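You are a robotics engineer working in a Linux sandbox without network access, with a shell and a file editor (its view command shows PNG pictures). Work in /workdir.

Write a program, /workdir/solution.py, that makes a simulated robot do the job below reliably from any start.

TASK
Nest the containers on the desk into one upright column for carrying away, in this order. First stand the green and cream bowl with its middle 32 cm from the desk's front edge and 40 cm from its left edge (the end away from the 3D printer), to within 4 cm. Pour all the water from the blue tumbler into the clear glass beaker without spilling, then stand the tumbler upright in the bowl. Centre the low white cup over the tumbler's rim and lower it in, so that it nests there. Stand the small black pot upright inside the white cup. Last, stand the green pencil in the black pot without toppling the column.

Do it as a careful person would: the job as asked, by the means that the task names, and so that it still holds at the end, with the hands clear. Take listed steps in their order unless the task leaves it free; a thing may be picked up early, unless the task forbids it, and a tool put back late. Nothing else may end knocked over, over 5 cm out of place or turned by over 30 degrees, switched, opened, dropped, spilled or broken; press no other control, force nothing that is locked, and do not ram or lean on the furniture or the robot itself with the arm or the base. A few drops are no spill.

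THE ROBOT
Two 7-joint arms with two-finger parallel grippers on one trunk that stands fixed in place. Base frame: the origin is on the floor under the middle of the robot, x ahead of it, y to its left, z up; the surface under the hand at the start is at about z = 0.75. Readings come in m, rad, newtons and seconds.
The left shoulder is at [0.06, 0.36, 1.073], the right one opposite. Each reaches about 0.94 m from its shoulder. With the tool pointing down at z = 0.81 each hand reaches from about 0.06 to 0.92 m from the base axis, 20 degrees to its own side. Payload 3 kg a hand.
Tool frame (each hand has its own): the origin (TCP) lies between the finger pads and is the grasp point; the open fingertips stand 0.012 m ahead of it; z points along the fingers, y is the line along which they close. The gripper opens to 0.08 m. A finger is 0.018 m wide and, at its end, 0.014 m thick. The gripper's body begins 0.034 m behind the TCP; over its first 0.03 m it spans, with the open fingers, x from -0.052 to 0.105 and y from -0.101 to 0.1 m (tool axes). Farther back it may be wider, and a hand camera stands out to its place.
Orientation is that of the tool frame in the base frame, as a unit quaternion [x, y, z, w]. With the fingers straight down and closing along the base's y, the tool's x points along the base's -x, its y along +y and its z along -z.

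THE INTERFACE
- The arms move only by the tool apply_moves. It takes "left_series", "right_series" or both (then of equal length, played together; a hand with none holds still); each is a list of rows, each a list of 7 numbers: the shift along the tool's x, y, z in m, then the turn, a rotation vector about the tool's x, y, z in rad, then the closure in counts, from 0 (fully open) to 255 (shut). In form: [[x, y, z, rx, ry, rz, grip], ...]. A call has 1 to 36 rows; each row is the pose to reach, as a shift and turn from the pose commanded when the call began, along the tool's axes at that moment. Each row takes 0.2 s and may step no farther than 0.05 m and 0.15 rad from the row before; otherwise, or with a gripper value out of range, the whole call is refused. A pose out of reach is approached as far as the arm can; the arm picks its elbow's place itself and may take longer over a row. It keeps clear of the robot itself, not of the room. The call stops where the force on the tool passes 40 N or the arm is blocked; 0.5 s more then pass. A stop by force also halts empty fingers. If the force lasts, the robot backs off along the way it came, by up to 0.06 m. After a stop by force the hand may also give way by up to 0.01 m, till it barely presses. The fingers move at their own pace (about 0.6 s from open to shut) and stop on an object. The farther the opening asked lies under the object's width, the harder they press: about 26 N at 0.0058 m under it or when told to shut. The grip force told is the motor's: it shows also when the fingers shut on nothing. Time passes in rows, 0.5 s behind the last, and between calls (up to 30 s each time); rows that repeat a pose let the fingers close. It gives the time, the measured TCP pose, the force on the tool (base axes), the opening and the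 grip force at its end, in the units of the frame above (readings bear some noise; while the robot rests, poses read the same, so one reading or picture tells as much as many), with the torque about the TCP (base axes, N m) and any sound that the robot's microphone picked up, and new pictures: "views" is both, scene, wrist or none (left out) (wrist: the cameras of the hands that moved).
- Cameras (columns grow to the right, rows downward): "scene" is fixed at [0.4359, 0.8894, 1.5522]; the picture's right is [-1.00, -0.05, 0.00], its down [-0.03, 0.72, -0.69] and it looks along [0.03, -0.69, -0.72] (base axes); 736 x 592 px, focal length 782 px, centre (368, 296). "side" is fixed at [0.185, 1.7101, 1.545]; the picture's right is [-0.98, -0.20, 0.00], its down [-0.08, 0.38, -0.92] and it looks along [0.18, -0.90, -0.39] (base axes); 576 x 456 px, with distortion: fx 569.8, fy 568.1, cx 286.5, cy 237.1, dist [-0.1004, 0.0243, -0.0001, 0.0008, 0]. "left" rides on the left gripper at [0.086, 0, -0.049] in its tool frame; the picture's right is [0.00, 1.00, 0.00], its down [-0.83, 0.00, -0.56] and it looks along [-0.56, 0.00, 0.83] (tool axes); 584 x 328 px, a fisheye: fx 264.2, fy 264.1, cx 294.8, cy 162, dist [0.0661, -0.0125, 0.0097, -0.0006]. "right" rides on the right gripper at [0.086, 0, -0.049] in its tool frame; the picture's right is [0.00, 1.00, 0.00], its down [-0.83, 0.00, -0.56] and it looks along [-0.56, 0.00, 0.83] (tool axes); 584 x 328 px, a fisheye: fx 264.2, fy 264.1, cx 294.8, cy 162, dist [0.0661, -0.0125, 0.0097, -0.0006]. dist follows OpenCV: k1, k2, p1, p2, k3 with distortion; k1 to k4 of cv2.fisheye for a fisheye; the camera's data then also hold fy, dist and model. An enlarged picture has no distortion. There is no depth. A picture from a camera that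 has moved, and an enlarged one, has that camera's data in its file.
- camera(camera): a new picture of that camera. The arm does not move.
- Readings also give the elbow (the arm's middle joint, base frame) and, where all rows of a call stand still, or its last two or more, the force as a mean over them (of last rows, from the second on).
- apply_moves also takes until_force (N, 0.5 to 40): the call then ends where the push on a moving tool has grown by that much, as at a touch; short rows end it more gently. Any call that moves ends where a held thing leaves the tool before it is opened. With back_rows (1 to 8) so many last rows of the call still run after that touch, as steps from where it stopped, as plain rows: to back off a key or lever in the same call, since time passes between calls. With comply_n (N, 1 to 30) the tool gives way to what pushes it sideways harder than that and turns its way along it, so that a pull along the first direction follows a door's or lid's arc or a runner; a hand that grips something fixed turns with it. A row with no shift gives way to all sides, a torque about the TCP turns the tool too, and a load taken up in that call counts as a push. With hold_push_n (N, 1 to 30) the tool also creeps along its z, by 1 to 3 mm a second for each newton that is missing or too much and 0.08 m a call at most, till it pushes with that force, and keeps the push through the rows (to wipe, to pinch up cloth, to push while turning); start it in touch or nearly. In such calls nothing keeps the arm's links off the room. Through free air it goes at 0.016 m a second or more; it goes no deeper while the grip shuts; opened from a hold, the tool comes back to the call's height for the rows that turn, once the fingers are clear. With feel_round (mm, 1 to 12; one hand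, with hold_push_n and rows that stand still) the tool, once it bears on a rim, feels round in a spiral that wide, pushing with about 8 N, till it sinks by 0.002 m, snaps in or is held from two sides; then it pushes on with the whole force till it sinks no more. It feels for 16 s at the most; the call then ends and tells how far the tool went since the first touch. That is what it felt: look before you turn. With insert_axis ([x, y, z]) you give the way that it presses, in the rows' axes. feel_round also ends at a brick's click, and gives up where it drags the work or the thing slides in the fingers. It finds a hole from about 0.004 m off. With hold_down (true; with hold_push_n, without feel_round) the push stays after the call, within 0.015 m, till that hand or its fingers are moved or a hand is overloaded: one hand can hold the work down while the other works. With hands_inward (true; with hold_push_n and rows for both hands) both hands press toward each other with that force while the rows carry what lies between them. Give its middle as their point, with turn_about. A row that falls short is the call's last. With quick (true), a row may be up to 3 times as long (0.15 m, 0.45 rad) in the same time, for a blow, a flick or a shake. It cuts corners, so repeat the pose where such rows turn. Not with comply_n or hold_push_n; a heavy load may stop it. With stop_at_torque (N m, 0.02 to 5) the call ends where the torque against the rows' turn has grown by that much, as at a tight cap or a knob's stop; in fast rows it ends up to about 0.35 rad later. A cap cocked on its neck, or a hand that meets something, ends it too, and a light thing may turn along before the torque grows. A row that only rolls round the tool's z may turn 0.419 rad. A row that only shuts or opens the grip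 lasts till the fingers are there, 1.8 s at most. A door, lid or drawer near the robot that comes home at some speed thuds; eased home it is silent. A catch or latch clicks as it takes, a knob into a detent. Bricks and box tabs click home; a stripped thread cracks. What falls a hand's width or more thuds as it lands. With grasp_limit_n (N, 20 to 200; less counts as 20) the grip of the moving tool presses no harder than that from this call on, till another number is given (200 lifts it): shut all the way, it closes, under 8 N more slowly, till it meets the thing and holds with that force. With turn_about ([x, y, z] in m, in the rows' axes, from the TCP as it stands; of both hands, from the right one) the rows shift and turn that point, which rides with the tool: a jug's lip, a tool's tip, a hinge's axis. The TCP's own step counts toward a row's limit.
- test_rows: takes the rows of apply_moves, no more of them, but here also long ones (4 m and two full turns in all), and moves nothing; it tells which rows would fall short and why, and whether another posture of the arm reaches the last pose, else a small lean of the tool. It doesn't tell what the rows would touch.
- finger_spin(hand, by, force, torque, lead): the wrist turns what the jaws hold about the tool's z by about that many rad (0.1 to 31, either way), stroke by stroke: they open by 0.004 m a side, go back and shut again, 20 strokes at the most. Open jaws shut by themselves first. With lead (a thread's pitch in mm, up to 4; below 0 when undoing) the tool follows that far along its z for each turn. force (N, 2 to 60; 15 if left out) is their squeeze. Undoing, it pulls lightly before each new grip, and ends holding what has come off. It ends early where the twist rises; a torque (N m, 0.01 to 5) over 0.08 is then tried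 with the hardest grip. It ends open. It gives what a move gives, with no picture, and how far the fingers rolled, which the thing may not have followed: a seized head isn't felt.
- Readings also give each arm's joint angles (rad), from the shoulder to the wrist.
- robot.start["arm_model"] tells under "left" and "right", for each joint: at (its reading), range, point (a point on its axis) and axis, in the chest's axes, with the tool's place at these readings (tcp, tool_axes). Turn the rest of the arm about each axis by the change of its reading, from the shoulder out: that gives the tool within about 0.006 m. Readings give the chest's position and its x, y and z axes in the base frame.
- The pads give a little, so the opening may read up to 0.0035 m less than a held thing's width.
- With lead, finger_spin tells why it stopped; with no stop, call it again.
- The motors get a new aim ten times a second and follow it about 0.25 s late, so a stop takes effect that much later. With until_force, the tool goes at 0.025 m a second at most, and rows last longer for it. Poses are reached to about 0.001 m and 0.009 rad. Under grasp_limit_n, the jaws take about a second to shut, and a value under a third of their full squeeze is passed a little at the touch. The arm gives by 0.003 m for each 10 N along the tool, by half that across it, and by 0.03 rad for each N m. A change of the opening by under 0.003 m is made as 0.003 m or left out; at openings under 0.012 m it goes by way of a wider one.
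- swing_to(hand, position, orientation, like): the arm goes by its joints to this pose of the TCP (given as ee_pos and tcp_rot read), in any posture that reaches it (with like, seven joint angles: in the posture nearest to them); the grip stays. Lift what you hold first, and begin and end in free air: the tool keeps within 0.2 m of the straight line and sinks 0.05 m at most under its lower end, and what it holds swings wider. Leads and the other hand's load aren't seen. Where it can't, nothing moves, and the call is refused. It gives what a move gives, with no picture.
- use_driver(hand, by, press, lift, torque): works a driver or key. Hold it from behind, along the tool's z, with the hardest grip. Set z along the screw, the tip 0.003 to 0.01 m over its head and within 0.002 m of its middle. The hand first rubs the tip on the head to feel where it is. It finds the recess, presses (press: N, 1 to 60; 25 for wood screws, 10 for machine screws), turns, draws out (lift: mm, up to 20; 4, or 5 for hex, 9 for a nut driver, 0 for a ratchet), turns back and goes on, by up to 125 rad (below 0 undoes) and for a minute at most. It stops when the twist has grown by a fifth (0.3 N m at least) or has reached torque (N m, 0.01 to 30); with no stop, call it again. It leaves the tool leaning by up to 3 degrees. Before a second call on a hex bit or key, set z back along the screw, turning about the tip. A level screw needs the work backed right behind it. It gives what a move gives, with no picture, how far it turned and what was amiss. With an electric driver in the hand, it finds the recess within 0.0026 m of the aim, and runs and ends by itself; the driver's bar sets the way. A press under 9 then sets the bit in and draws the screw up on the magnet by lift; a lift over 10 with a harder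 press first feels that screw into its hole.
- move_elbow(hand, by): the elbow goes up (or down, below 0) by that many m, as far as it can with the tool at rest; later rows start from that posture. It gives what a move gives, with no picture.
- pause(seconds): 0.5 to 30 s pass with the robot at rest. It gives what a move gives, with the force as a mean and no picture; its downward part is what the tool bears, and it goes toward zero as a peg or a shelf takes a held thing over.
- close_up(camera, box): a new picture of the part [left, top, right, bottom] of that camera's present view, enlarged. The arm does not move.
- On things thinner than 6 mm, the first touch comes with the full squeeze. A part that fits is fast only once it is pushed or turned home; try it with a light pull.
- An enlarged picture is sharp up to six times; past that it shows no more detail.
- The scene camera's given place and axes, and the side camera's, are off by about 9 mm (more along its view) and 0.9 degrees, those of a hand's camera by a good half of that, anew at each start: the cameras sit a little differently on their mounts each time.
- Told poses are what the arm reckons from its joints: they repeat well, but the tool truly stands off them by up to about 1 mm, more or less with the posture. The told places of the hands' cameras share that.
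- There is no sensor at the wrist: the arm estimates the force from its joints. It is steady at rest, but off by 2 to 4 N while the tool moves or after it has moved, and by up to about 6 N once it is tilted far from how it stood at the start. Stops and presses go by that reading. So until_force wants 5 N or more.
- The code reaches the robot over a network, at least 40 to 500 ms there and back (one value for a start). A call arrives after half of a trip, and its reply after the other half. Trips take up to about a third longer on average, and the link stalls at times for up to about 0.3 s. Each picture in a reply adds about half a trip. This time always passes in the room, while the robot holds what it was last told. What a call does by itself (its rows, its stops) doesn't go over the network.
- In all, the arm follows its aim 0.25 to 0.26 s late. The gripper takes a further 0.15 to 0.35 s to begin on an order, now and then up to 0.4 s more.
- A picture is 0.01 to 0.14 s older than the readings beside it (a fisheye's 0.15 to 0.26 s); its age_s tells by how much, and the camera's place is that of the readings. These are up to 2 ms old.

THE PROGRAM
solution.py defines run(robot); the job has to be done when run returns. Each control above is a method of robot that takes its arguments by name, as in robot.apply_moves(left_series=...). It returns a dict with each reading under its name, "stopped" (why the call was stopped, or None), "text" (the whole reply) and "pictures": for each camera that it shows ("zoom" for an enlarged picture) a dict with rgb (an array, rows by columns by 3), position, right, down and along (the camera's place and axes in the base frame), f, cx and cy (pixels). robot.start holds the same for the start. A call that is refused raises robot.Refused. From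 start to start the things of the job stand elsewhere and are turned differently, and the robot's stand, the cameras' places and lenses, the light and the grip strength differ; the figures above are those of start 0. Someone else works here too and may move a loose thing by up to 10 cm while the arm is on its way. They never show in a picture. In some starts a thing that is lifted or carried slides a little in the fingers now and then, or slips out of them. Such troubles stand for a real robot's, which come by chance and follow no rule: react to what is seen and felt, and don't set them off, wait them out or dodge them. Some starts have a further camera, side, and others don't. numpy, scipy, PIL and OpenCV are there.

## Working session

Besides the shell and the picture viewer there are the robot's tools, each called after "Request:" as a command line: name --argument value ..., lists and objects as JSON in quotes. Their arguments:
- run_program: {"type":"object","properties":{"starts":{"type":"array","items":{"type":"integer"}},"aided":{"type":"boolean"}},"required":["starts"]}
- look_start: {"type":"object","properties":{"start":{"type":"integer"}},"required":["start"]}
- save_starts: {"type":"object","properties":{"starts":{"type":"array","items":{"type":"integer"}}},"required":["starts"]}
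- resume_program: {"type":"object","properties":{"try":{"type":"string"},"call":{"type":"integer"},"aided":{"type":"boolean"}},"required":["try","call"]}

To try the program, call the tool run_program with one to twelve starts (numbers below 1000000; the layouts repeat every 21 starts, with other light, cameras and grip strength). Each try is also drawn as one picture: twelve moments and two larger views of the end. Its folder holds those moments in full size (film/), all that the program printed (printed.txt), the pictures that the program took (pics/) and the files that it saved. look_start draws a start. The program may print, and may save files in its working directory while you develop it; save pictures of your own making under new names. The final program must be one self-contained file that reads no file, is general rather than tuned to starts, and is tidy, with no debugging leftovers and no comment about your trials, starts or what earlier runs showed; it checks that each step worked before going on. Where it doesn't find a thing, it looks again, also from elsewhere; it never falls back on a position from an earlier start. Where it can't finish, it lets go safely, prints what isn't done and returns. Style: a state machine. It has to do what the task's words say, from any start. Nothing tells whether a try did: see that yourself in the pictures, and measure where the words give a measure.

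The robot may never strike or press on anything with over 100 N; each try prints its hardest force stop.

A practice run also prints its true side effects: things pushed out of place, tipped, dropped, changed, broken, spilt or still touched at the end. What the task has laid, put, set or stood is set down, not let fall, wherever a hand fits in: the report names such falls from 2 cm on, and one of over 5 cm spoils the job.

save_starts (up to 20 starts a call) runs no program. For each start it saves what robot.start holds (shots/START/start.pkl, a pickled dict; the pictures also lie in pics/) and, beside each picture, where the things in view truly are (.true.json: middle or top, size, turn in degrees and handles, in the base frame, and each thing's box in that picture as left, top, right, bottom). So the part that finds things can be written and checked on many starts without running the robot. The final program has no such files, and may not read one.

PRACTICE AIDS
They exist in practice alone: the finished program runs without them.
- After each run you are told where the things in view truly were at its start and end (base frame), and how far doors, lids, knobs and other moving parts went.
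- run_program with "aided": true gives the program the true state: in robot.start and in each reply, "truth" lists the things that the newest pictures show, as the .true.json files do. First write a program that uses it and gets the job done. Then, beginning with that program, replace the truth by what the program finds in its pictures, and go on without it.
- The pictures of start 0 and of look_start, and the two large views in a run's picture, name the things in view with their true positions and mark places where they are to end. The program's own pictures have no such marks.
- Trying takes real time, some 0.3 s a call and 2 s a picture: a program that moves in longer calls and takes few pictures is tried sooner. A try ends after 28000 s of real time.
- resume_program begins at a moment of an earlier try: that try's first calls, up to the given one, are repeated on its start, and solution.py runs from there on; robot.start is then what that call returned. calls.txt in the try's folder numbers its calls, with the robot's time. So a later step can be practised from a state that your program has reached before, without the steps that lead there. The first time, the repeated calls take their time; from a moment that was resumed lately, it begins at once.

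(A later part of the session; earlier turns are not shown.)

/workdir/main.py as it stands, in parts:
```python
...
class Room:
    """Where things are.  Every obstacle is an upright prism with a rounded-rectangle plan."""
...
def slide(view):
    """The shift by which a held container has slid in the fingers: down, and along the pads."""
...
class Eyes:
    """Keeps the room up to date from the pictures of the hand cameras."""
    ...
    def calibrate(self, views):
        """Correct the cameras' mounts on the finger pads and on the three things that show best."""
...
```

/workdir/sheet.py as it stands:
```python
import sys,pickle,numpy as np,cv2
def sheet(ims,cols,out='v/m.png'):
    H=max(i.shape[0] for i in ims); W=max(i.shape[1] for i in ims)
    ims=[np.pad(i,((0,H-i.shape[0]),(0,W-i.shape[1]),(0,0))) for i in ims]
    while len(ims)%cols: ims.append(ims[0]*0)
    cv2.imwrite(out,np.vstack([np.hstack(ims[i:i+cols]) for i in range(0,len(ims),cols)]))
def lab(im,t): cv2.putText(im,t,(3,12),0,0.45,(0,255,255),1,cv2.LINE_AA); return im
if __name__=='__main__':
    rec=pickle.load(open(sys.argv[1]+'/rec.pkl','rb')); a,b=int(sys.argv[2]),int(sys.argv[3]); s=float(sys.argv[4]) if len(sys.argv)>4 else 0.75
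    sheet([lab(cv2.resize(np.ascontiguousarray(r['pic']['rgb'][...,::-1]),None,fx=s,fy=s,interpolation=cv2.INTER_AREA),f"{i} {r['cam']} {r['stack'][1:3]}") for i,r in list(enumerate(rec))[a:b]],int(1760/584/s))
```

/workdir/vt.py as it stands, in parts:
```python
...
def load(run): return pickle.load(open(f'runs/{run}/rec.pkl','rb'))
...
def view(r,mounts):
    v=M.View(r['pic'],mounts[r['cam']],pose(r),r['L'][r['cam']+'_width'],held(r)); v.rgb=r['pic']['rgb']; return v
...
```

```bash
cd /workdir && cat vt.py; cat > t37.py <<'EOF'
# slide estimates in all pictures with a held container, against the truth
from vt import *
import sys,glob
rows=[]
NM={'tumbler':'water tumbler','cup':'desiccant cup','pot':'printed pot'}
for run in sorted(sum((glob.glob(f'runs/{a}*') for a in sys.argv[1:]),[])):
    try: rec=load(run)
    except Exception as e: continue
    room=M.Room(); E=M.Eyes(None,room)
    try: E.calibrate([view(r,E.mounts) for r in rec[:8]])
    except M.Setback: continue
    for i,r in enumerate(rec):
        h=r['held'].get(r['cam'])
        if not h or h[0] not in NM or 'tip' in r['stack']: continue
        v=view(r,E.mounts)
        if not v.held: continue
        held=v.held[0]
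        if not held.upright or v.opening<0.02: continue
        s=M.slide(v); t=r['truth'][NM[h[0]]]; true=np.array(t['centre'])-held.middle
        rows.append((run[5:],i,h[0],'<'.join(r['stack'][:4]),s*1000,true*1000,t['tilt']))
import pickle; pickle.dump(rows,open('slides.pkl','wb'))
for nm in NM:
    for input_ in (0,1):
        R=[r for r in rows if r[2]==nm and ('check_grip' not in r[3] and 'put' in r[3])==input_]
        e=np.array([np.linalg.norm(r[4]-r[5]) for r in R]); s=np.array([np.linalg.norm(r[4]) for r in R])
        print(nm,'put' if input_ else 'check',len(R),'err pct',np.percentile(e,[50,90,100]).round(1),'est',np.percentile(s,[50,90,100]).round(1))
for r in rows:
    if np.linalg.norm(r[4]-r[5])>5 or np.linalg.norm(r[5])>5: print(r[0],r[1],r[2],r[3][:28],r[4].round(),r[5].round(),r[6])
EOF
python3 t37.py 016 019 021 022 2>&1 | tail -60
```

```text
"""vision test helpers"""
import pickle,glob,numpy as np,cv2,shim,main as M
from sheet import sheet,lab
from scipy.spatial.transform import Rotation as Rot
def load(run): return pickle.load(open(f'runs/{run}/rec.pkl','rb'))
RUNS=sorted(f.split('/')[1] for f in glob.glob('runs/01[12]*/rec.pkl'))
def truth(r):
    return {getattr(M,shim.NAMES[n]):shim.true_thing(M,n,t) for n,t in r['truth'].items() if n in shim.NAMES}
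def pose(r):
    h=r['cam']; return M.pose_from(np.array(r['L'][h+'_ee_pos']),Rot.from_quat(r['L'][h+'_tcp_rot']).as_matrix(),0.)
def held(r):
    if r['cam'] in r['held']:
        n,f,a=r['held'][r['cam']]; return M.Thing([s for s in M.COLUMN if s.name==n][0],f,a)
def view(r,mounts):
    v=M.View(r['pic'],mounts[r['cam']],pose(r),r['L'][r['cam']+'_width'],held(r)); v.rgb=r['pic']['rgb']; return v
SH={'place_bowl':M.BOWL,'pour':M.TUMBLER}
def target(r):
    for k in SH:
        if k in r['stack']: return SH[k]
    return M.COLUMN[len(r['stacked'])] if len(r['stacked'])<5 else None
def draw(v,things,s=1.5,g=0.6,dots=True):
    im=(255*(v.rgb[...,::-1]/255)**g).astype(np.uint8); m=np.isnan(v.logs[...,0]); im[m]=im[m]//2+np.uint8([60,0,60])
    im=cv2.resize(im,None,fx=s,fy=s,interpolation=cv2.INTER_CUBIC)
    for t in things:
        p,n,sh=M.outline(t,v.place,36)
        for u in v.project(p[sh]):
            if abs(u).max()<2000: cv2.circle(im,tuple((((u+.5)*s-.5)*16).astype(int)),16,(0,0,255),-1,cv2.LINE_AA,4)
    return im
def setup(run):
    rec=load(run); room=M.Room(); E=M.Eyes(None,room); E.survey([view(r,E.mounts) for r in rec[:8]]); return rec,room,E
def crop(v,things,c,half=.07,n=280,g=.5):
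    u=v.project(c[None])[0]
    if not(0<u[0]<584 and 0<u[1]<328): return np.zeros((n,n,3),np.uint8)
    s=n/(2*half*264/np.linalg.norm(c-v.place)); A=np.float32([[s,0,n/2-s*u[0]],[0,s,n/2-s*u[1]]])
    im=(255*np.clip(v.rgb[...,::-1]/160,0,1)**g).astype(np.uint8); m=np.isnan(v.logs[...,0]); im[m]=im[m]//2+np.uint8([60,0,60])
    im=cv2.warpAffine(im,A,(n,n),flags=cv2.INTER_CUBIC)
    for t in things:
        p,_,sh=M.outline(t,v.place,40)
        for w in v.project(p[sh]): cv2.circle(im,tuple((((w-u)*s+n/2)*16).astype(int)),14,(0,0,255),-1,cv2.LINE_AA,4)
    return im
Traceback (most recent call last):
  File "/workdir/t37.py", line 26, in <module>
    print(nm,'put' if input_ else 'check',len(R),'err pct',np.percentile(e,[50,90,100]).round(1),'est',np.percentile(s,[50,90,100]).round(1))
                                                           ~~~~~~~~~~~~~^^^^^^^^^^^^^^^
IndexError: index -1 is out of bounds for axis 0 with size 0
```

```bash
cd /workdir && sed -i 's/try: rec=load(run)/try: rec=load(run[5:])/' t37.py && python3 t37.py 015 016 019 021 022 2>&1 | tail -60
```

```text
tumbler check 190 err pct [0.9 1.7 5. ] est [ 0.  0. 16.]
tumbler put 45 err pct [1.5 2.8 6.1] est [0.  2.  5.7]
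cup check 54 err pct [1.1 2.3 4.3] est [0.  2.  2.8]
cup put 44 err pct [1.7 3.8 9.9] est [ 1.   2.6 11.3]
pot check 53 err pct [2.2 3.5 7. ] est [2.  3.8 7.2]
pot put 40 err pct [1.9 3.3 7.6] est [0.  4.  8.9]
015_start28 32 pot look<check_grip<take<stack [ 4. -4. -4.] [-0. -0. -0.] 0
015_start37 21 tumbler look<put<stack [-2. -3. -4.] [-1. -0.  1.] 0
016_start27 21 tumbler look<put<stack [-2. -3. -4.] [0. 0. 0.] 1
019_start18 51 pot look<put<put_on_desk<set_asi [-0.  4.  0.] [ 0. -0. -3.] 3
019_start19 55 pot look<put<put_on_desk<set_asi [-0.  0.  0.] [ 7. -2. -2.] 10
019_start35 32 pot look<check_grip<take<stack [-3.  3. -0.] [ 1. -1. -1.] 0
021_start208 31 cup look<put<stack [ 7. -4. -8.] [ 1. -1. -0.] 1
022_start15 39 pot look<put<stack [ 0.  0. -8.] [  1.  -0. -10.] 1
022_start220 17 tumbler look<check_grip<take<pour [  0.  -0. -16.] [  1.  -1. -18.] 0
022_start220 43 cup look<put<stack [2. 1. 0.] [3. 1. 4.] 4
022_start221 18 tumbler look<check_grip<pour [-1.  2. -8.] [  0.  -1. -12.] 0
022_start221 20 tumbler look<pour [  0.  -0. -10.] [ -0.  -0. -12.] 0
022_start221 21 tumbler look<check_grip<travel<put [ -1.   2. -10.] [  0.  -0. -11.] 0
022_start222 23 tumbler look<check_grip<take<pour [  0.  -0. -10.] [ -0.  -1. -15.] 0
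022_start222 46 cup look<put<stack [ 2.  3. -0.] [ 0. -1.  0.] 0
022_start49 48 pot look<put<stack [ 3. -3. -8.] [ 3. -5. -7.] 4
```

```bash
cd /workdir && cat > solution.py <<'EOF'
import sys; sys.path.insert(0,'/workdir')
import shim
def run(robot): shim.run(robot)
EOF
df -h /workdir | tail -1; du -sh runs
```

```text
/dev/vda        252G  5.9G   76G   8% /
4.2G	runs
```

Request:
run_program --starts '[1010,1011,1012,1013,1014,1015,1016,1017,1018,1023,1025,1028]' --aided true

```text
start 1010: the program ran to its end; ended at 337 s after 152 calls; force stops 0; side effects: none; picture: runs/023_start1010/film.png
truly, at the start (base frame, m): bowl middle [0.727, -0.036, 0.783], turned -82.0 degrees; black desk top top [0.6, 0.07, 0.75], turned -90.0 degrees; water tumbler middle [0.446, 0.091, 0.798], turned 107.0 degrees; lab beaker middle [0.785, 0.145, 0.797], turned -118.0 degrees; bowl top [0.727, -0.036, 0.754], turned -82.0 degrees; desiccant cup middle [0.548, -0.034, 0.773], turned -66.0 degrees; printed pot middle [0.474, 0.173, 0.779], turned -90.0 degrees; silica cup top [0.548, -0.034, 0.754], turned -66.0 degrees; pencil middle [0.527, -0.174, 0.754], turned -108.0 degrees; tool stand top [0.474, 0.173, 0.754], turned -90.0 degrees; print head lead middle [0.566, -0.359, 1.046]; spray button middle [0.528, -0.24, 0.858], slid to -0.0 (shut 0.0, open 0.004); gantry end stop middle [0.613, -0.324, 0.886], slid to -0.0 (shut 0.0, open 0.002); tape roll middle [0.891, 0.226, 1.262], turned -90.0 degrees; gantry lead middle [0.711, -0.318, 0.896]; wooden block middle [0.904, 0.228, 1.24], turned -90.0 degrees
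truly, at the end (base frame, m): bowl middle [0.625, 0.051, 0.783], turned -123.0 degrees; black desk top top [0.6, 0.07, 0.75], turned -90.0 degrees; water tumbler middle [0.624, 0.052, 0.802], turned 108.0 degrees; lab beaker middle [0.785, 0.145, 0.797], turned -118.0 degrees; bowl top [0.625, 0.051, 0.754], turned -123.0 degrees; desiccant cup middle [0.625, 0.051, 0.825], turned -72.0 degrees; printed pot middle [0.625, 0.053, 0.835], turned -89.0 degrees; silica cup top [0.625, 0.051, 0.806], turned -72.0 degrees; pencil middle [0.624, 0.067, 0.867], turned -89.0 degrees; tool stand top [0.625, 0.053, 0.81], turned -89.0 degrees; filament middle [0.556, -0.524, 1.144]; taped box flap middle [0.473, 0.787, 0.878], turned to 238.0 degrees (shut 0.0, open 255.0); home key middle [0.421, -0.677, 0.803], slid to -0.0 (shut 0.0, open 0.002); print key middle [0.439, -0.677, 0.811], slid to -0.0 (shut 0.0, open 0.002); file key middle [0.421, -0.709, 0.803], slid to -0.0 (shut 0.0, open 0.002); preheat key middle [0.439, -0.709, 0.811], slid to -0.0 (shut 0.0, open 0.002)
truly, parts that move: spray button slides from 0 (shut) to 4 (open) mm: -0 at the start, -0 to -0 on the way, -0 at the end; gantry end stop slides from 0 (shut) to 2 (open) mm: -0 at the start, -0 to -0 on the way, -0 at the end; home key slides from 0 (shut) to 2 (open) mm: -0 at the start, -0 to -0 on the way, -0 at the end; print key slides from 0 (shut) to 2 (open) mm: -0 at the start, -0 to -0 on the way, -0 at the end; file key slides from 0 (shut) to 2 (open) mm: -0 at the start, -0 to -0 on the way, -0 at the end; taped box flap turns from 0 (shut) to 255 (open) degrees: 238 at the start, 238 to 238 on the way, 238 at the end; preheat key slides from 0 (shut) to 2 (open) mm: -0 at the start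, -0 to -0 on the way, -0 at the end; head end stop slides from 0 (shut) to 2 (open) mm: -0 at the start, -0 to -0 on the way, -0 at the end
stacked 5

start 1011: the program ran to its end; ended at 332 s after 150 calls; force stops 0; side effects: none; picture: runs/023_start1011/film.png
truly, at the start (base frame, m): bowl middle [0.752, 0.015, 0.783], turned 14.0 degrees; black desk top top [0.6, 0.12, 0.75], turned -90.0 degrees; water tumbler middle [0.349, 0.006, 0.798], turned -7.0 degrees; lab beaker middle [0.448, 0.095, 0.797], turned 78.0 degrees; bowl top [0.752, 0.015, 0.754], turned 14.0 degrees; desiccant cup middle [0.592, 0.094, 0.773], turned -179.0 degrees; printed pot middle [0.415, 0.27, 0.779], turned -150.0 degrees; silica cup top [0.592, 0.094, 0.754], turned -179.0 degrees; pencil middle [0.527, -0.124, 0.754], turned -108.0 degrees; tool stand top [0.415, 0.27, 0.754], turned -150.0 degrees; print head lead middle [0.566, -0.309, 1.046]; head end stop middle [0.555, -0.331, 0.942], slid to -0.0 (shut 0.0, open 0.002); spray button middle [0.528, -0.19, 0.858], slid to -0.0 (shut 0.0, open 0.004); gantry end stop middle [0.613, -0.274, 0.886], slid to -0.0 (shut 0.0, open 0.002); tape roll middle [0.891, 0.276, 1.262], turned -90.0 degrees; print head middle [0.538, -0.378, 0.925], slid to 0.0 (shut 0.0, open 0.17)
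truly, at the end (base frame, m): bowl middle [0.62, 0.1, 0.783], turned -1.0 degrees; black desk top top [0.6, 0.12, 0.75], turned -90.0 degrees; water tumbler middle [0.62, 0.099, 0.802], turned -8.0 degrees; lab beaker middle [0.448, 0.095, 0.797], turned 78.0 degrees; bowl top [0.62, 0.1, 0.754], turned -1.0 degrees; desiccant cup middle [0.62, 0.099, 0.832], turned 179.0 degrees; printed pot middle [0.62, 0.1, 0.842], turned -150.0 degrees; silica cup top [0.62, 0.098, 0.813], turned 179.0 degrees; pencil middle [0.621, 0.113, 0.875], turned -101.0 degrees; tool stand top [0.62, 0.1, 0.817], turned -150.0 degrees; filament middle [0.556, -0.474, 1.144]; home key middle [0.421, -0.627, 0.803], slid to -0.0 (shut 0.0, open 0.002); print key middle [0.439, -0.627, 0.811], slid to -0.0 (shut 0.0, open 0.002); file key middle [0.421, -0.659, 0.803], slid to -0.0 (shut 0.0, open 0.002); preheat key middle [0.439, -0.659, 0.811], slid to -0.0 (shut 0.0, open 0.002); taped box flap middle [0.473, 0.837, 0.878], turned to 238.0 degrees (shut 0.0, open 255.0)
truly, parts that move: head end stop slides from 0 (shut) to 2 (open) mm: -0 at the start, -0 to -0 on the way, -0 at the end; spray button slides from 0 (shut) to 4 (open) mm: -0 at the start, -0 to -0 on the way, -0 at the end; gantry end stop slides from 0 (shut) to 2 (open) mm: -0 at the start, -0 to -0 on the way, -0 at the end; print head slides from 0 (shut) to 170 (open) mm: 0 at the start, 0 to 0 on the way, 0 at the end; home key slides from 0 (shut) to 2 (open) mm: -0 at the start, -0 to -0 on the way, -0 at the end; print key slides from 0 (shut) to 2 (open) mm: -0 at the start, -0 to -0 on the way, -0 at the end; file key slides from 0 (shut) to 2 (open) mm: -0 at the start, -0 to -0 on the way, -0 at the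 end; preheat key slides from 0 (shut) to 2 (open) mm: -0 at the start, -0 to -0 on the way, -0 at the end
stacked 5

start 1012: the program ran to its end; ended at 306 s after 142 calls; force stops 0; side effects: none; picture: runs/023_start1012/film.png
truly, at the start (base frame, m): bowl middle [0.727, -0.209, 0.783], turned -102.0 degrees; black desk top top [0.65, 0.02, 0.75], turned -90.0 degrees; water tumbler middle [0.395, 0.185, 0.798], turned 90.0 degrees; lab beaker middle [0.863, 0.068, 0.797], turned 88.0 degrees; bowl top [0.727, -0.209, 0.754], turned -102.0 degrees; desiccant cup middle [0.401, 0.051, 0.773], turned 126.0 degrees; printed pot middle [0.443, -0.11, 0.779], turned 129.0 degrees; silica cup top [0.401, 0.051, 0.754], turned 126.0 degrees; pencil middle [0.577, -0.224, 0.754], turned -108.0 degrees; tool stand top [0.443, -0.11, 0.754], turned 129.0 degrees; print head lead middle [0.616, -0.409, 1.046]; head end stop middle [0.605, -0.431, 0.942], slid to -0.0 (shut 0.0, open 0.002); gantry end stop middle [0.663, -0.374, 0.886], slid to -0.0 (shut 0.0, open 0.002); spray button middle [0.578, -0.29, 0.858], slid to -0.0 (shut 0.0, open 0.004); filament middle [0.606, -0.574, 1.144]; print head middle [0.588, -0.478, 0.925], slid to 0.0 (shut 0.0, open 0.17)
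truly, at the end (base frame, m): bowl middle [0.669, 0.0, 0.783], turned -88.0 degrees; black desk top top [0.65, 0.02, 0.75], turned -90.0 degrees; water tumbler middle [0.669, 0.002, 0.802], turned -17.0 degrees; lab beaker middle [0.863, 0.068, 0.797], turned 88.0 degrees; bowl top [0.669, 0.0, 0.754], turned -88.0 degrees; desiccant cup middle [0.669, 0.002, 0.833], turned 127.0 degrees; printed pot middle [0.671, 0.002, 0.844], turned 134.0 degrees; silica cup top [0.669, 0.002, 0.815], turned 127.0 degrees; pencil middle [0.662, 0.012, 0.876], turned -46.0 degrees; tool stand top [0.671, 0.002, 0.819], turned 134.0 degrees; filament middle [0.606, -0.574, 1.144]; taped box flap middle [0.523, 0.737, 0.878], turned to 238.0 degrees (shut 0.0, open 255.0); print head lead middle [0.616, -0.409, 1.046]; home key middle [0.471, -0.727, 0.803], slid to -0.0 (shut 0.0, open 0.002)
truly, parts that move: head end stop slides from 0 (shut) to 2 (open) mm: -0 at the start, -0 to -0 on the way, -0 at the end; gantry end stop slides from 0 (shut) to 2 (open) mm: -0 at the start, -0 to -0 on the way, -0 at the end; spray button slides from 0 (shut) to 4 (open) mm: -0 at the start, -0 to -0 on the way, -0 at the end; print head slides from 0 (shut) to 170 (open) mm: 0 at the start, 0 to 0 on the way, 0 at the end; home key slides from 0 (shut) to 2 (open) mm: -0 at the start, -0 to -0 on the way, -0 at the end; right box flap turns from 0 (shut) to 255 (open) degrees: 246 at the start, 246 to 246 on the way, 246 at the end; taped box flap turns from 0 (shut) to 255 (open) degrees: 238 at the start, 238 to 238 on the way, 238 at the end; print key slides from 0 (shut) to 2 (open) mm: -0 at the start, -0 to -0 on the way, -0 at the end
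stacked 5

start 1013: the program ran to its end; ended at 295 s after 132 calls; force stops 0; side effects: none; picture: runs/023_start1013/film.png
truly, at the start (base frame, m): bowl middle [0.662, -0.063, 0.783], turned 81.0 degrees; black desk top top [0.6, 0.07, 0.75], turned -90.0 degrees; water tumbler middle [0.577, 0.214, 0.798], turned 13.0 degrees; lab beaker middle [0.784, 0.106, 0.797], turned -78.0 degrees; bowl top [0.662, -0.063, 0.754], turned 81.0 degrees; desiccant cup middle [0.508, 0.003, 0.773], turned -22.0 degrees; printed pot middle [0.494, 0.136, 0.779], turned 177.0 degrees; silica cup top [0.508, 0.003, 0.754], turned -22.0 degrees; pencil middle [0.527, -0.174, 0.754], turned -108.0 degrees; tool stand top [0.494, 0.136, 0.754], turned 177.0 degrees; parts bin middle [0.913, -0.112, 1.262], turned -90.0 degrees; print head lead middle [0.566, -0.359, 1.046]; parts bin middle [0.913, -0.005, 1.262], turned -90.0 degrees; fastener bag middle [0.927, -0.005, 1.262], turned -90.0 degrees; gantry lead middle [0.711, -0.319, 0.896]; gantry end stop middle [0.613, -0.324, 0.886], slid to -0.0 (shut 0.0, open 0.002)
truly, at the end (base frame, m): bowl middle [0.633, 0.047, 0.783], turned 111.0 degrees; black desk top top [0.6, 0.07, 0.75], turned -90.0 degrees; water tumbler middle [0.634, 0.048, 0.802], turned -32.0 degrees; lab beaker middle [0.784, 0.106, 0.797], turned -78.0 degrees; bowl top [0.633, 0.047, 0.754], turned 111.0 degrees; desiccant cup middle [0.634, 0.048, 0.833], turned -23.0 degrees; printed pot middle [0.635, 0.048, 0.843], turned -180.0 degrees; silica cup top [0.634, 0.048, 0.814], turned -23.0 degrees; pencil middle [0.629, 0.036, 0.877], turned 77.0 degrees; tool stand top [0.635, 0.048, 0.818], turned -180.0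 degrees; filament middle [0.556, -0.524, 1.144]; taped box flap middle [0.473, 0.787, 0.878], turned to 238.0 degrees (shut 0.0, open 255.0); home key middle [0.421, -0.677, 0.803], slid to -0.0 (shut 0.0, open 0.002); print key middle [0.439, -0.677, 0.811], slid to -0.0 (shut 0.0, open 0.002); file key middle [0.421, -0.709, 0.803], slid to -0.0 (shut 0.0, open 0.002); preheat key middle [0.439, -0.709, 0.811], slid to -0.0 (shut 0.0, open 0.002)
truly, parts that move: gantry end stop slides from 0 (shut) to 2 (open) mm: -0 at the start, -0 to -0 on the way, -0 at the end; home key slides from 0 (shut) to 2 (open) mm: -0 at the start, -0 to -0 on the way, -0 at the end; print key slides from 0 (shut) to 2 (open) mm: -0 at the start, -0 to -0 on the way, -0 at the end; file key slides from 0 (shut) to 2 (open) mm: -0 at the start, -0 to -0 on the way, -0 at the end; taped box flap turns from 0 (shut) to 255 (open) degrees: 238 at the start, 238 to 238 on the way, 238 at the end; preheat key slides from 0 (shut) to 2 (open) mm: -0 at the start, -0 to -0 on the way, -0 at the end; spray button slides from 0 (shut) to 4 (open) mm: -0 at the start, -0 to -0 on the way, -0 at the end; head end stop slides from 0 (shut) to 2 (open) mm: -0 at the start, -0 to -0 on the way, -0 at the end
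stacked 5

start 1014: the program ran to its end; ended at 271 s after 132 calls; force stops 0; side effects: none; picture: runs/023_start1014/film.png
truly, at the start (base frame, m): bowl middle [0.825, -0.088, 0.783], turned -90.0 degrees; black desk top top [0.7, 0.07, 0.75], turned -90.0 degrees; water tumbler middle [0.452, 0.11, 0.798], turned 101.0 degrees; lab beaker middle [0.488, 0.269, 0.797], turned -19.0 degrees; bowl top [0.825, -0.088, 0.754], turned -90.0 degrees; desiccant cup middle [0.497, -0.24, 0.773], turned -8.0 degrees; printed pot middle [0.584, 0.023, 0.779], turned 94.0 degrees; silica cup top [0.497, -0.24, 0.754], turned -8.0 degrees; pencil middle [0.627, -0.174, 0.754], turned -108.0 degrees; tool stand top [0.584, 0.023, 0.754], turned 94.0 degrees; print head lead middle [0.666, -0.359, 1.046]; filament middle [0.656, -0.524, 1.144]; spray button middle [0.628, -0.24, 0.858], slid to -0.0 (shut 0.0, open 0.004); print head middle [0.638, -0.428, 0.925], slid to 0.0 (shut 0.0, open 0.17); gantry end stop middle [0.713, -0.324, 0.886], slid to -0.0 (shut 0.0, open 0.002); printer gantry middle [0.689, -0.458, 0.941], slid to -0.0 (shut 0.0, open 0.2)
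truly, at the end (base frame, m): bowl middle [0.715, 0.046, 0.783], turned -94.0 degrees; black desk top top [0.7, 0.07, 0.75], turned -90.0 degrees; water tumbler middle [0.716, 0.049, 0.802], turned 56.0 degrees; lab beaker middle [0.488, 0.269, 0.797], turned -19.0 degrees; bowl top [0.715, 0.046, 0.754], turned -94.0 degrees; desiccant cup middle [0.716, 0.049, 0.834], turned -9.0 degrees; printed pot middle [0.716, 0.048, 0.844], turned 93.0 degrees; silica cup top [0.716, 0.049, 0.815], turned -9.0 degrees; pencil middle [0.716, 0.035, 0.876], turned 92.0 degrees; tool stand top [0.716, 0.048, 0.819], turned 93.0 degrees; filament middle [0.656, -0.524, 1.144]
truly, parts that move: spray button slides from 0 (shut) to 4 (open) mm: -0 at the start, -0 to -0 on the way, -0 at the end; print head slides from 0 (shut) to 170 (open) mm: 0 at the start, 0 to 0 on the way, 0 at the end; gantry end stop slides from 0 (shut) to 2 (open) mm: -0 at the start, -0 to -0 on the way, -0 at the end; printer gantry slides from 0 (shut) to 200 (open) mm: -0 at the start, -0 to -0 on the way, -0 at the end; head end stop slides from 0 (shut) to 2 (open) mm: -0 at the start, -0 to -0 on the way, -0 at the end; printer power switch turns from -12 (shut) to 12 (open) degrees: -12 at the start, -12 to -12 on the way, -12 at the end
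stacked 5

start 1015: the program ran to its end; ended at 335 s after 137 calls; force stops 0; side effects: none; picture: runs/023_start1015/film.png
truly, at the start (base frame, m): bowl middle [0.753, -0.072, 0.783], turned -65.0 degrees; black desk top top [0.65, 0.02, 0.75], turned -90.0 degrees; water tumbler middle [0.423, 0.146, 0.798], turned -158.0 degrees; lab beaker middle [0.688, 0.318, 0.797], turned -150.0 degrees; bowl top [0.753, -0.072, 0.754], turned -65.0 degrees; desiccant cup middle [0.492, -0.027, 0.773], turned -115.0 degrees; printed pot middle [0.478, -0.291, 0.779], turned 152.0 degrees; silica cup top [0.492, -0.027, 0.754], turned -115.0 degrees; pencil middle [0.577, -0.224, 0.754], turned -108.0 degrees; tool stand top [0.478, -0.291, 0.754], turned 152.0 degrees; print head lead middle [0.615, -0.409, 1.046]; parts bin middle [0.963, -0.162, 1.262], turned -90.0 degrees; filament middle [0.606, -0.574, 1.144]; parts bin middle [0.963, -0.055, 1.262], turned -90.0 degrees; pin bag middle [1.003, -0.162, 1.272], turned -90.0 degrees; gantry end stop middle [0.663, -0.374, 0.886], slid to -0.0 (shut 0.0, open 0.002)
truly, at the end (base frame, m): bowl middle [0.673, 0.001, 0.783], turned -62.0 degrees; black desk top top [0.65, 0.02, 0.75], turned -90.0 degrees; water tumbler middle [0.673, 0.001, 0.802], turned 158.0 degrees; lab beaker middle [0.688, 0.318, 0.797], turned -150.0 degrees; bowl top [0.673, 0.001, 0.754], turned -62.0 degrees; desiccant cup middle [0.673, 0.001, 0.833], turned -116.0 degrees; printed pot middle [0.674, -0.001, 0.843], turned 151.0 degrees; silica cup top [0.673, 0.001, 0.814], turned -116.0 degrees; pencil middle [0.673, -0.014, 0.876], turned 85.0 degrees; tool stand top [0.674, -0.001, 0.818], turned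 151.0 degrees; filament middle [0.606, -0.574, 1.144]; taped box flap middle [0.523, 0.737, 0.878], turned to 238.0 degrees (shut 0.0, open 255.0); print head lead middle [0.615, -0.409, 1.046]; home key middle [0.471, -0.727, 0.803], slid to -0.0 (shut 0.0, open 0.002); print head middle [0.588, -0.478, 0.925], slid to 0.0 (shut 0.0, open 0.17)
truly, parts that move: gantry end stop slides from 0 (shut) to 2 (open) mm: -0 at the start, -0 to -0 on the way, -0 at the end; right box flap turns from 0 (shut) to 255 (open) degrees: 246 at the start, 246 to 246 on the way, 246 at the end; home key slides from 0 (shut) to 2 (open) mm: -0 at the start, -0 to -0 on the way, -0 at the end; print head slides from 0 (shut) to 170 (open) mm: 0 at the start, 0 to 0 on the way, 0 at the end; taped box flap turns from 0 (shut) to 255 (open) degrees: 238 at the start, 238 to 238 on the way, 238 at the end; spray button slides from 0 (shut) to 4 (open) mm: -0 at the start, -0 to -0 on the way, -0 at the end; print key slides from 0 (shut) to 2 (open) mm: -0 at the start, -0 to -0 on the way, -0 at the end; printer power switch turns from -12 (shut) to 12 (open) degrees: -12 at the start, -12 to -12 on the way, -12 at the end
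stacked 5

start 1016: the program ran to its end; ended at 272 s after 134 calls; force stops 0; side effects: none; picture: runs/023_start1016/film.png
truly, at the start (base frame, m): bowl middle [0.827, -0.093, 0.783], turned 25.0 degrees; black desk top top [0.7, 0.12, 0.75], turned -90.0 degrees; water tumbler middle [0.513, 0.314, 0.798], turned 15.0 degrees; lab beaker middle [0.77, 0.448, 0.797], turned 128.0 degrees; bowl top [0.827, -0.093, 0.754], turned 25.0 degrees; desiccant cup middle [0.636, 0.207, 0.773], turned -82.0 degrees; printed pot middle [0.508, 0.205, 0.779], turned 97.0 degrees; silica cup top [0.636, 0.207, 0.754], turned -82.0 degrees; pencil middle [0.627, -0.124, 0.754], turned -108.0 degrees; tool stand top [0.508, 0.205, 0.754], turned 97.0 degrees; print head lead middle [0.666, -0.309, 1.046]; spray button middle [0.628, -0.19, 0.858], slid to -0.0 (shut 0.0, open 0.004); pennant key tag middle [0.558, 0.408, 0.753], turned -137.0 degrees; pennant key tag middle [0.65, 0.387, 0.753], turned -142.0 degrees
truly, at the end (base frame, m): bowl middle [0.718, 0.106, 0.783], turned 59.0 degrees; black desk top top [0.7, 0.12, 0.75], turned -90.0 degrees; water tumbler middle [0.718, 0.105, 0.802], turned -30.0 degrees; lab beaker middle [0.77, 0.448, 0.797], turned 128.0 degrees; bowl top [0.718, 0.106, 0.754], turned 59.0 degrees; desiccant cup middle [0.719, 0.105, 0.825], turned -81.0 degrees; printed pot middle [0.719, 0.104, 0.836], turned 97.0 degrees; silica cup top [0.719, 0.105, 0.807], turned -81.0 degrees; pencil middle [0.708, 0.096, 0.869], turned 48.0 degrees; tool stand top [0.719, 0.104, 0.811], turned 97.0 degrees; filament middle [0.656, -0.474, 1.144]
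truly, parts that move: spray button slides from 0 (shut) to 4 (open) mm: -0 at the start, -0 to -0 on the way, -0 at the end; gantry end stop slides from 0 (shut) to 2 (open) mm: -0 at the start, -0 to -0 on the way, -0 at the end; head end stop slides from 0 (shut) to 2 (open) mm: -0 at the start, -0 to -0 on the way, -0 at the end; printer power switch turns from -12 (shut) to 12 (open) degrees: -12 at the start, -12 to -12 on the way, -12 at the end; right box flap turns from 0 (shut) to 255 (open) degrees: 246 at the start, 246 to 246 on the way, 246 at the end
stacked 5

start 1017: the program ran to its end; ended at 288 s after 134 calls; force stops 0; side effects: none; picture: runs/023_start1017/film.png
truly, at the start (base frame, m): bowl middle [0.798, 0.058, 0.783], turned -149.0 degrees; black desk top top [0.7, 0.12, 0.75], turned -90.0 degrees; water tumbler middle [0.506, 0.285, 0.798], turned 118.0 degrees; lab beaker middle [0.751, 0.39, 0.797], turned 119.0 degrees; bowl top [0.798, 0.058, 0.754], turned -149.0 degrees; desiccant cup middle [0.533, 0.006, 0.773], turned 110.0 degrees; printed pot middle [0.438, 0.192, 0.779], turned 80.0 degrees; silica cup top [0.533, 0.006, 0.754], turned 110.0 degrees; pencil middle [0.627, -0.124, 0.754], turned -108.0 degrees; tool stand top [0.438, 0.192, 0.754], turned 80.0 degrees; print head lead middle [0.666, -0.309, 1.046]; spray button middle [0.628, -0.19, 0.858], slid to -0.0 (shut 0.0, open 0.004); pennant key tag middle [0.558, 0.408, 0.753], turned -137.0 degrees; filament middle [0.656, -0.474, 1.144]; rubber foot middle [0.96, -0.093, 1.242], turned -90.0 degrees; gantry end stop middle [0.713, -0.274, 0.886], slid to -0.0 (shut 0.0, open 0.002)
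truly, at the end (base frame, m): bowl middle [0.722, 0.098, 0.783], turned -162.0 degrees; black desk top top [0.7, 0.12, 0.75], turned -90.0 degrees; water tumbler middle [0.722, 0.099, 0.802], turned 88.0 degrees; lab beaker middle [0.751, 0.39, 0.797], turned 119.0 degrees; bowl top [0.722, 0.098, 0.754], turned -162.0 degrees; desiccant cup middle [0.723, 0.099, 0.826], turned 114.0 degrees; printed pot middle [0.724, 0.102, 0.836], turned 75.0 degrees; silica cup top [0.723, 0.099, 0.807], turned 114.0 degrees; pencil middle [0.715, 0.111, 0.868], turned -45.0 degrees; tool stand top [0.724, 0.102, 0.811], turned 75.0 degrees; filament middle [0.656, -0.474, 1.144]
truly, parts that move: spray button slides from 0 (shut) to 4 (open) mm: -0 at the start, -0 to -0 on the way, -0 at the end; gantry end stop slides from 0 (shut) to 2 (open) mm: -0 at the start, -0 to -0 on the way, -0 at the end; print head slides from 0 (shut) to 170 (open) mm: 0 at the start, 0 to 0 on the way, 0 at the end; head end stop slides from 0 (shut) to 2 (open) mm: -0 at the start, -0 to -0 on the way, -0 at the end; printer power switch turns from -12 (shut) to 12 (open) degrees: -12 at the start, -12 to -12 on the way, -12 at the end
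stacked 5

start 1018: the program ran to its end; ended at 309 s after 137 calls; force stops 0; side effects: none; picture: runs/023_start1018/film.png
truly, at the start (base frame, m): bowl middle [0.754, -0.069, 0.783], turned -120.0 degrees; black desk top top [0.6, 0.07, 0.75], turned -90.0 degrees; water tumbler middle [0.411, 0.025, 0.798], turned -89.0 degrees; lab beaker middle [0.664, 0.364, 0.797], turned -78.0 degrees; bowl top [0.754, -0.069, 0.754], turned -120.0 degrees; desiccant cup middle [0.545, -0.04, 0.773], turned -149.0 degrees; printed pot middle [0.346, 0.133, 0.779], turned -160.0 degrees; silica cup top [0.545, -0.04, 0.754], turned -149.0 degrees; pencil middle [0.527, -0.174, 0.754], turned -108.0 degrees; tool stand top [0.346, 0.133, 0.754], turned -160.0 degrees; print head lead middle [0.566, -0.359, 1.046]; parts bin middle [0.913, -0.112, 1.262], turned -90.0 degrees; parts bin middle [0.894, -0.384, 1.252], turned -90.0 degrees; parts bin middle [0.913, -0.005, 1.262], turned -90.0 degrees; filament middle [0.556, -0.524, 1.144]; gantry lead middle [0.711, -0.318, 0.896]
truly, at the end (base frame, m): bowl middle [0.627, 0.058, 0.783], turned -124.0 degrees; black desk top top [0.6, 0.07, 0.75], turned -90.0 degrees; water tumbler middle [0.627, 0.059, 0.802], turned -108.0 degrees; lab beaker middle [0.664, 0.364, 0.797], turned -78.0 degrees; bowl top [0.627, 0.058, 0.754], turned -124.0 degrees; desiccant cup middle [0.627, 0.059, 0.833], turned -151.0 degrees; printed pot middle [0.628, 0.06, 0.843], turned -158.0 degrees; silica cup top [0.626, 0.058, 0.814], turned -151.0 degrees; pencil middle [0.639, 0.068, 0.876], turned -140.0 degrees; tool stand top [0.628, 0.06, 0.818], turned -158.0 degrees; filament middle [0.556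, -0.524, 1.144]; taped box flap middle [0.473, 0.787, 0.878], turned to 238.0 degrees (shut 0.0, open 255.0); home key middle [0.421, -0.677, 0.803], slid to -0.0 (shut 0.0, open 0.002); print key middle [0.439, -0.677, 0.811], slid to -0.0 (shut 0.0, open 0.002); file key middle [0.421, -0.709, 0.803], slid to -0.0 (shut 0.0, open 0.002); preheat key middle [0.439, -0.709, 0.811], slid to -0.0 (shut 0.0, open 0.002)
truly, parts that move: home key slides from 0 (shut) to 2 (open) mm: -0 at the start, -0 to -0 on the way, -0 at the end; print key slides from 0 (shut) to 2 (open) mm: -0 at the start, -0 to -0 on the way, -0 at the end; file key slides from 0 (shut) to 2 (open) mm: -0 at the start, -0 to -0 on the way, -0 at the end; taped box flap turns from 0 (shut) to 255 (open) degrees: 238 at the start, 238 to 238 on the way, 238 at the end; preheat key slides from 0 (shut) to 2 (open) mm: -0 at the start, -0 to -0 on the way, -0 at the end; spray button slides from 0 (shut) to 4 (open) mm: -0 at the start, -0 to -0 on the way, -0 at the end; gantry end stop slides from 0 (shut) to 2 (open) mm: -0 at the start, -0 to -0 on the way, -0 at the end; head end stop slides from 0 (shut) to 2 (open) mm: -0 at the start, -0 to -0 on the way, -0 at the end
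stacked 5

start 1023: the program ran to its end; ended at 283 s after 137 calls; force stops 0; side effects: none; picture: runs/023_start1023/film.png
truly, at the start (base frame, m): bowl middle [0.699, 0.053, 0.783], turned -108.0 degrees; black desk top top [0.6, 0.12, 0.75], turned -90.0 degrees; water tumbler middle [0.393, 0.178, 0.798], turned -81.0 degrees; lab beaker middle [0.654, 0.39, 0.797], turned 10.0 degrees; bowl top [0.699, 0.053, 0.754], turned -108.0 degrees; desiccant cup middle [0.511, 0.15, 0.773], turned -54.0 degrees; printed pot middle [0.434, -0.118, 0.779], turned 180.0 degrees; silica cup top [0.511, 0.15, 0.754], turned -54.0 degrees; pencil middle [0.527, -0.124, 0.754], turned -108.0 degrees; tool stand top [0.434, -0.118, 0.754], turned 180.0 degrees; print head lead middle [0.566, -0.309, 1.046]; spray button middle [0.528, -0.19, 0.858], slid to -0.0 (shut 0.0, open 0.004); gantry end stop middle [0.613, -0.274, 0.886], slid to -0.0 (shut 0.0, open 0.002); gantry lead middle [0.711, -0.269, 0.896]; parts bin middle [0.913, -0.062, 1.262], turned -90.0 degrees; spray bottle middle [0.528, -0.19, 0.798], turned -142.0 degrees
truly, at the end (base frame, m): bowl middle [0.629, 0.101, 0.783], turned -114.0 degrees; black desk top top [0.6, 0.12, 0.75], turned -90.0 degrees; water tumbler middle [0.629, 0.1, 0.802], turned -82.0 degrees; lab beaker middle [0.654, 0.39, 0.797], turned 10.0 degrees; bowl top [0.629, 0.101, 0.754], turned -114.0 degrees; desiccant cup middle [0.63, 0.1, 0.825], turned -57.0 degrees; printed pot middle [0.63, 0.101, 0.836], turned 180.0 degrees; silica cup top [0.63, 0.1, 0.807], turned -57.0 degrees; pencil middle [0.636, 0.09, 0.869], turned 132.0 degrees; tool stand top [0.63, 0.1, 0.811], turned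 180.0 degrees; filament middle [0.556, -0.474, 1.144]; home key middle [0.421, -0.627, 0.803], slid to -0.0 (shut 0.0, open 0.002); print key middle [0.439, -0.627, 0.811], slid to -0.0 (shut 0.0, open 0.002); file key middle [0.421, -0.659, 0.803], slid to -0.0 (shut 0.0, open 0.002); preheat key middle [0.439, -0.659, 0.811], slid to -0.0 (shut 0.0, open 0.002); taped box flap middle [0.473, 0.837, 0.878], turned to 238.0 degrees (shut 0.0, open 255.0)
truly, parts that move: spray button slides from 0 (shut) to 4 (open) mm: -0 at the start, -0 to -0 on the way, -0 at the end; gantry end stop slides from 0 (shut) to 2 (open) mm: -0 at the start, -0 to -0 on the way, -0 at the end; home key slides from 0 (shut) to 2 (open) mm: -0 at the start, -0 to -0 on the way, -0 at the end; print key slides from 0 (shut) to 2 (open) mm: -0 at the start, -0 to -0 on the way, -0 at the end; file key slides from 0 (shut) to 2 (open) mm: -0 at the start, -0 to -0 on the way, -0 at the end; preheat key slides from 0 (shut) to 2 (open) mm: -0 at the start, -0 to -0 on the way, -0 at the end; taped box flap turns from 0 (shut) to 255 (open) degrees: 238 at the start, 238 to 238 on the way, 238 at the end; print head slides from 0 (shut) to 170 (open) mm: 0 at the start, 0 to 0 on the way, 0 at the end
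stacked 5

start 1025: the program ran to its end; ended at 327 s after 134 calls; force stops 0; side effects: none; picture: runs/023_start1025/film.png
truly, at the start (base frame, m): bowl middle [0.775, -0.13, 0.783], turned 161.0 degrees; black desk top top [0.65, 0.07, 0.75], turned -90.0 degrees; water tumbler middle [0.444, 0.231, 0.798], turned 165.0 degrees; lab beaker middle [0.742, 0.271, 0.797], turned 98.0 degrees; bowl top [0.775, -0.13, 0.754], turned 161.0 degrees; desiccant cup middle [0.549, 0.019, 0.773], turned -140.0 degrees; printed pot middle [0.456, 0.046, 0.779], turned -71.0 degrees; silica cup top [0.549, 0.019, 0.754], turned -140.0 degrees; pencil middle [0.577, -0.174, 0.754], turned -108.0 degrees; tool stand top [0.456, 0.046, 0.754], turned -71.0 degrees; print head lead middle [0.616, -0.359, 1.046]; spray button middle [0.578, -0.24, 0.858], slid to -0.0 (shut 0.0, open 0.004); gantry end stop middle [0.663, -0.324, 0.886], slid to -0.0 (shut 0.0, open 0.002); print head middle [0.588, -0.428, 0.925], slid to 0.0 (shut 0.0, open 0.17); gantry lead middle [0.761, -0.319, 0.896]; spray bottle middle [0.578, -0.24, 0.798], turned -142.0 degrees
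truly, at the end (base frame, m): bowl middle [0.677, 0.053, 0.783], turned 143.0 degrees; black desk top top [0.65, 0.07, 0.75], turned -90.0 degrees; water tumbler middle [0.68, 0.055, 0.802], turned 90.0 degrees; lab beaker middle [0.742, 0.271, 0.797], turned 98.0 degrees; bowl top [0.677, 0.053, 0.754], turned 143.0 degrees; desiccant cup middle [0.679, 0.055, 0.825], turned -141.0 degrees; printed pot middle [0.684, 0.057, 0.836], turned -70.0 degrees; silica cup top [0.679, 0.054, 0.807], turned -141.0 degrees; pencil middle [0.675, 0.047, 0.868], turned 50.0 degrees; tool stand top [0.683, 0.056, 0.811], turned -70.0 degrees; filament middle [0.606, -0.524, 1.144]; home key middle [0.471, -0.677, 0.803], slid to -0.0 (shut 0.0, open 0.002); print key middle [0.489, -0.677, 0.811], slid to -0.0 (shut 0.0, open 0.002); file key middle [0.471, -0.709, 0.803], slid to -0.0 (shut 0.0, open 0.002); taped box flap middle [0.523, 0.787, 0.878], turned to 238.0 degrees (shut 0.0, open 255.0); preheat key middle [0.489, -0.709, 0.811], slid to -0.0 (shut 0.0, open 0.002)
truly, parts that move: spray button slides from 0 (shut) to 4 (open) mm: -0 at the start, -0 to -0 on the way, -0 at the end; gantry end stop slides from 0 (shut) to 2 (open) mm: -0 at the start, -0 to -0 on the way, -0 at the end; print head slides from 0 (shut) to 170 (open) mm: 0 at the start, 0 to 0 on the way, 0 at the end; home key slides from 0 (shut) to 2 (open) mm: -0 at the start, -0 to -0 on the way, -0 at the end; print key slides from 0 (shut) to 2 (open) mm: -0 at the start, -0 to -0 on the way, -0 at the end; file key slides from 0 (shut) to 2 (open) mm: -0 at the start, -0 to -0 on the way, -0 at the end; taped box flap turns from 0 (shut) to 255 (open) degrees: 238 at the start, 238 to 238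 on the way, 238 at the end; preheat key slides from 0 (shut) to 2 (open) mm: -0 at the start, -0 to -0 on the way, -0 at the end
stacked 5

start 1028: the program ran to its end; ended at 371 s after 170 calls; force stops 0; side effects: none; picture: runs/023_start1028/film.png
truly, at the start (base frame, m): bowl middle [0.803, 0.059, 0.783], turned -40.0 degrees; black desk top top [0.7, 0.12, 0.75], turned -90.0 degrees; water tumbler middle [0.505, 0.321, 0.798], turned -121.0 degrees; lab beaker middle [0.736, 0.384, 0.797], turned 76.0 degrees; bowl top [0.803, 0.059, 0.754], turned -40.0 degrees; desiccant cup middle [0.457, 0.049, 0.773], turned -65.0 degrees; printed pot middle [0.527, 0.164, 0.779], turned -143.0 degrees; silica cup top [0.457, 0.049, 0.754], turned -65.0 degrees; pencil middle [0.627, -0.124, 0.754], turned -108.0 degrees; tool stand top [0.527, 0.164, 0.754], turned -143.0 degrees; print head lead middle [0.666, -0.309, 1.046]; spray button middle [0.628, -0.19, 0.858], slid to -0.0 (shut 0.0, open 0.004); head end stop middle [0.655, -0.331, 0.942], slid to -0.0 (shut 0.0, open 0.002); sticky note middle [0.462, -0.084, 0.754], its own corners [[0.421, -0.05, 0.753], [0.427, -0.125, 0.753], [0.502, -0.119, 0.754], [0.496, -0.044, 0.754]], 100% lying open; sticky note pad middle [0.461, -0.085, 0.751], turned -85.0 degrees; pennant key tag middle [0.558, 0.408, 0.753], turned -137.0 degrees
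truly, at the end (base frame, m): bowl middle [0.713, 0.096, 0.783], turned -47.0 degrees; black desk top top [0.7, 0.12, 0.75], turned -90.0 degrees; water tumbler middle [0.713, 0.096, 0.802], turned -126.0 degrees; lab beaker middle [0.736, 0.384, 0.797], turned 76.0 degrees; bowl top [0.713, 0.096, 0.754], turned -47.0 degrees; desiccant cup middle [0.713, 0.096, 0.833], turned -66.0 degrees; printed pot middle [0.712, 0.095, 0.843], turned -143.0 degrees; silica cup top [0.714, 0.095, 0.814], turned -66.0 degrees; pencil middle [0.705, 0.085, 0.877], turned 66.0 degrees; tool stand top [0.712, 0.095, 0.818], turned -143.0 degrees; filament middle [0.656, -0.474, 1.144]
truly, parts that move: spray button slides from 0 (shut) to 4 (open) mm: -0 at the start, -0 to -0 on the way, -0 at the end; head end stop slides from 0 (shut) to 2 (open) mm: -0 at the start, -0 to -0 on the way, -0 at the end; gantry end stop slides from 0 (shut) to 2 (open) mm: -0 at the start, -0 to -0 on the way, -0 at the end; print head slides from 0 (shut) to 170 (open) mm: 0 at the start, 0 to 0 on the way, 0 at the end; right box flap turns from 0 (shut) to 255 (open) degrees: 246 at the start, 246 to 246 on the way, 246 at the end; printer power switch turns from -12 (shut) to 12 (open) degrees: -12 at the start, -12 to -12 on the way, -12 at the end
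stacked 5
```

```bash
cd /workdir && python3 sm.py 023
```

```text
023_start1010 cup 0.76@10/2mm bow 0.53@16/2mm tum 0.93@20/1mm bea 0.82@25/3mm pot 0.87@38/1mm pen 0.96@44/2mm The column stands. real 598 cpu 29
023_start1011 cup 1.0@8/1mm bow 0.72@16/1mm tum 0.86@20/1mm bea 0.92@25/3mm pot 0.88@36/1mm pen 0.96@43/2mm The column stands. real 614 cpu 29
023_start1012 bow 0.56@45/3mm tum 1.0@14/1mm bea 0.76@23/1mm cup 1.0@28/2mm pot 0.63@34/3mm pen 0.95@41/1mm The column stands. real 540 cpu 30
023_start1013 bow 0.74@10/4mm tum 1.0@14/0mm bea 0.87@19/3mm cup 1.0@24/1mm pot 0.72@30/1mm pen 0.98@37/1mm The column stands. real 543 cpu 26
023_start1014 bow 0.57@42/2mm tum 1.0@14/1mm bea 0.87@18/2mm cup 0.98@27/1mm pot 0.77@31/1mm pen 0.99@37/1mm The column stands. real 514 cpu 26
023_start1015 bow 0.59@43/1mm tum 1.0@14/1mm bea 0.64@20/4mm cup 1.0@26/1mm pot 0.64@32/3mm pen 0.97@39/3mm The column stands. real 580 cpu 27
      slide 4.5
023_start1016 bow 0.59@10/2mm tum 1.0@14/1mm bea 0.71@20/2mm cup 1.0@27/1mm pot 0.71@33/3mm pen 0.94@40/2mm The column stands. real 510 cpu 26
023_start1017 bow 0.57@43/5mm tum 1.0@14/1mm bea 0.86@20/5mm cup 0.85@28/2mm pot 0.92@32/2mm pen 0.98@39/2mm The column stands. real 544 cpu 27
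023_start1018 bow 0.54@10/3mm tum 1.0@14/1mm bea 0.64@21/3mm cup 0.93@29/1mm pot 0.78@33/1mm pen 0.93@40/4mm The column stands. real 536 cpu 27
      slide 4.5
023_start1023 bow 0.65@10/1mm tum 1.0@14/0mm bea 0.83@21/2mm cup 0.9@29/1mm pot 0.75@33/2mm pen 0.95@40/2mm The column stands. real 515 cpu 27
023_start1025 bow 0.71@10/1mm tum 1.0@14/0mm bea 0.82@20/1mm cup 0.98@27/1mm pot 0.77@31/1mm pen 0.95@39/1mm The column stands. real 571 cpu 26
023_start1028 bow 0.52@10/3mm tum 1.0@14/1mm bea 0.93@32/4mm cup 0.92@40/2mm pot 0.67@44/2mm pen 0.98@51/1mm The column stands. real 649 cpu 37
      slide 17.2
      setback: the tumbler slid in the fingers
```

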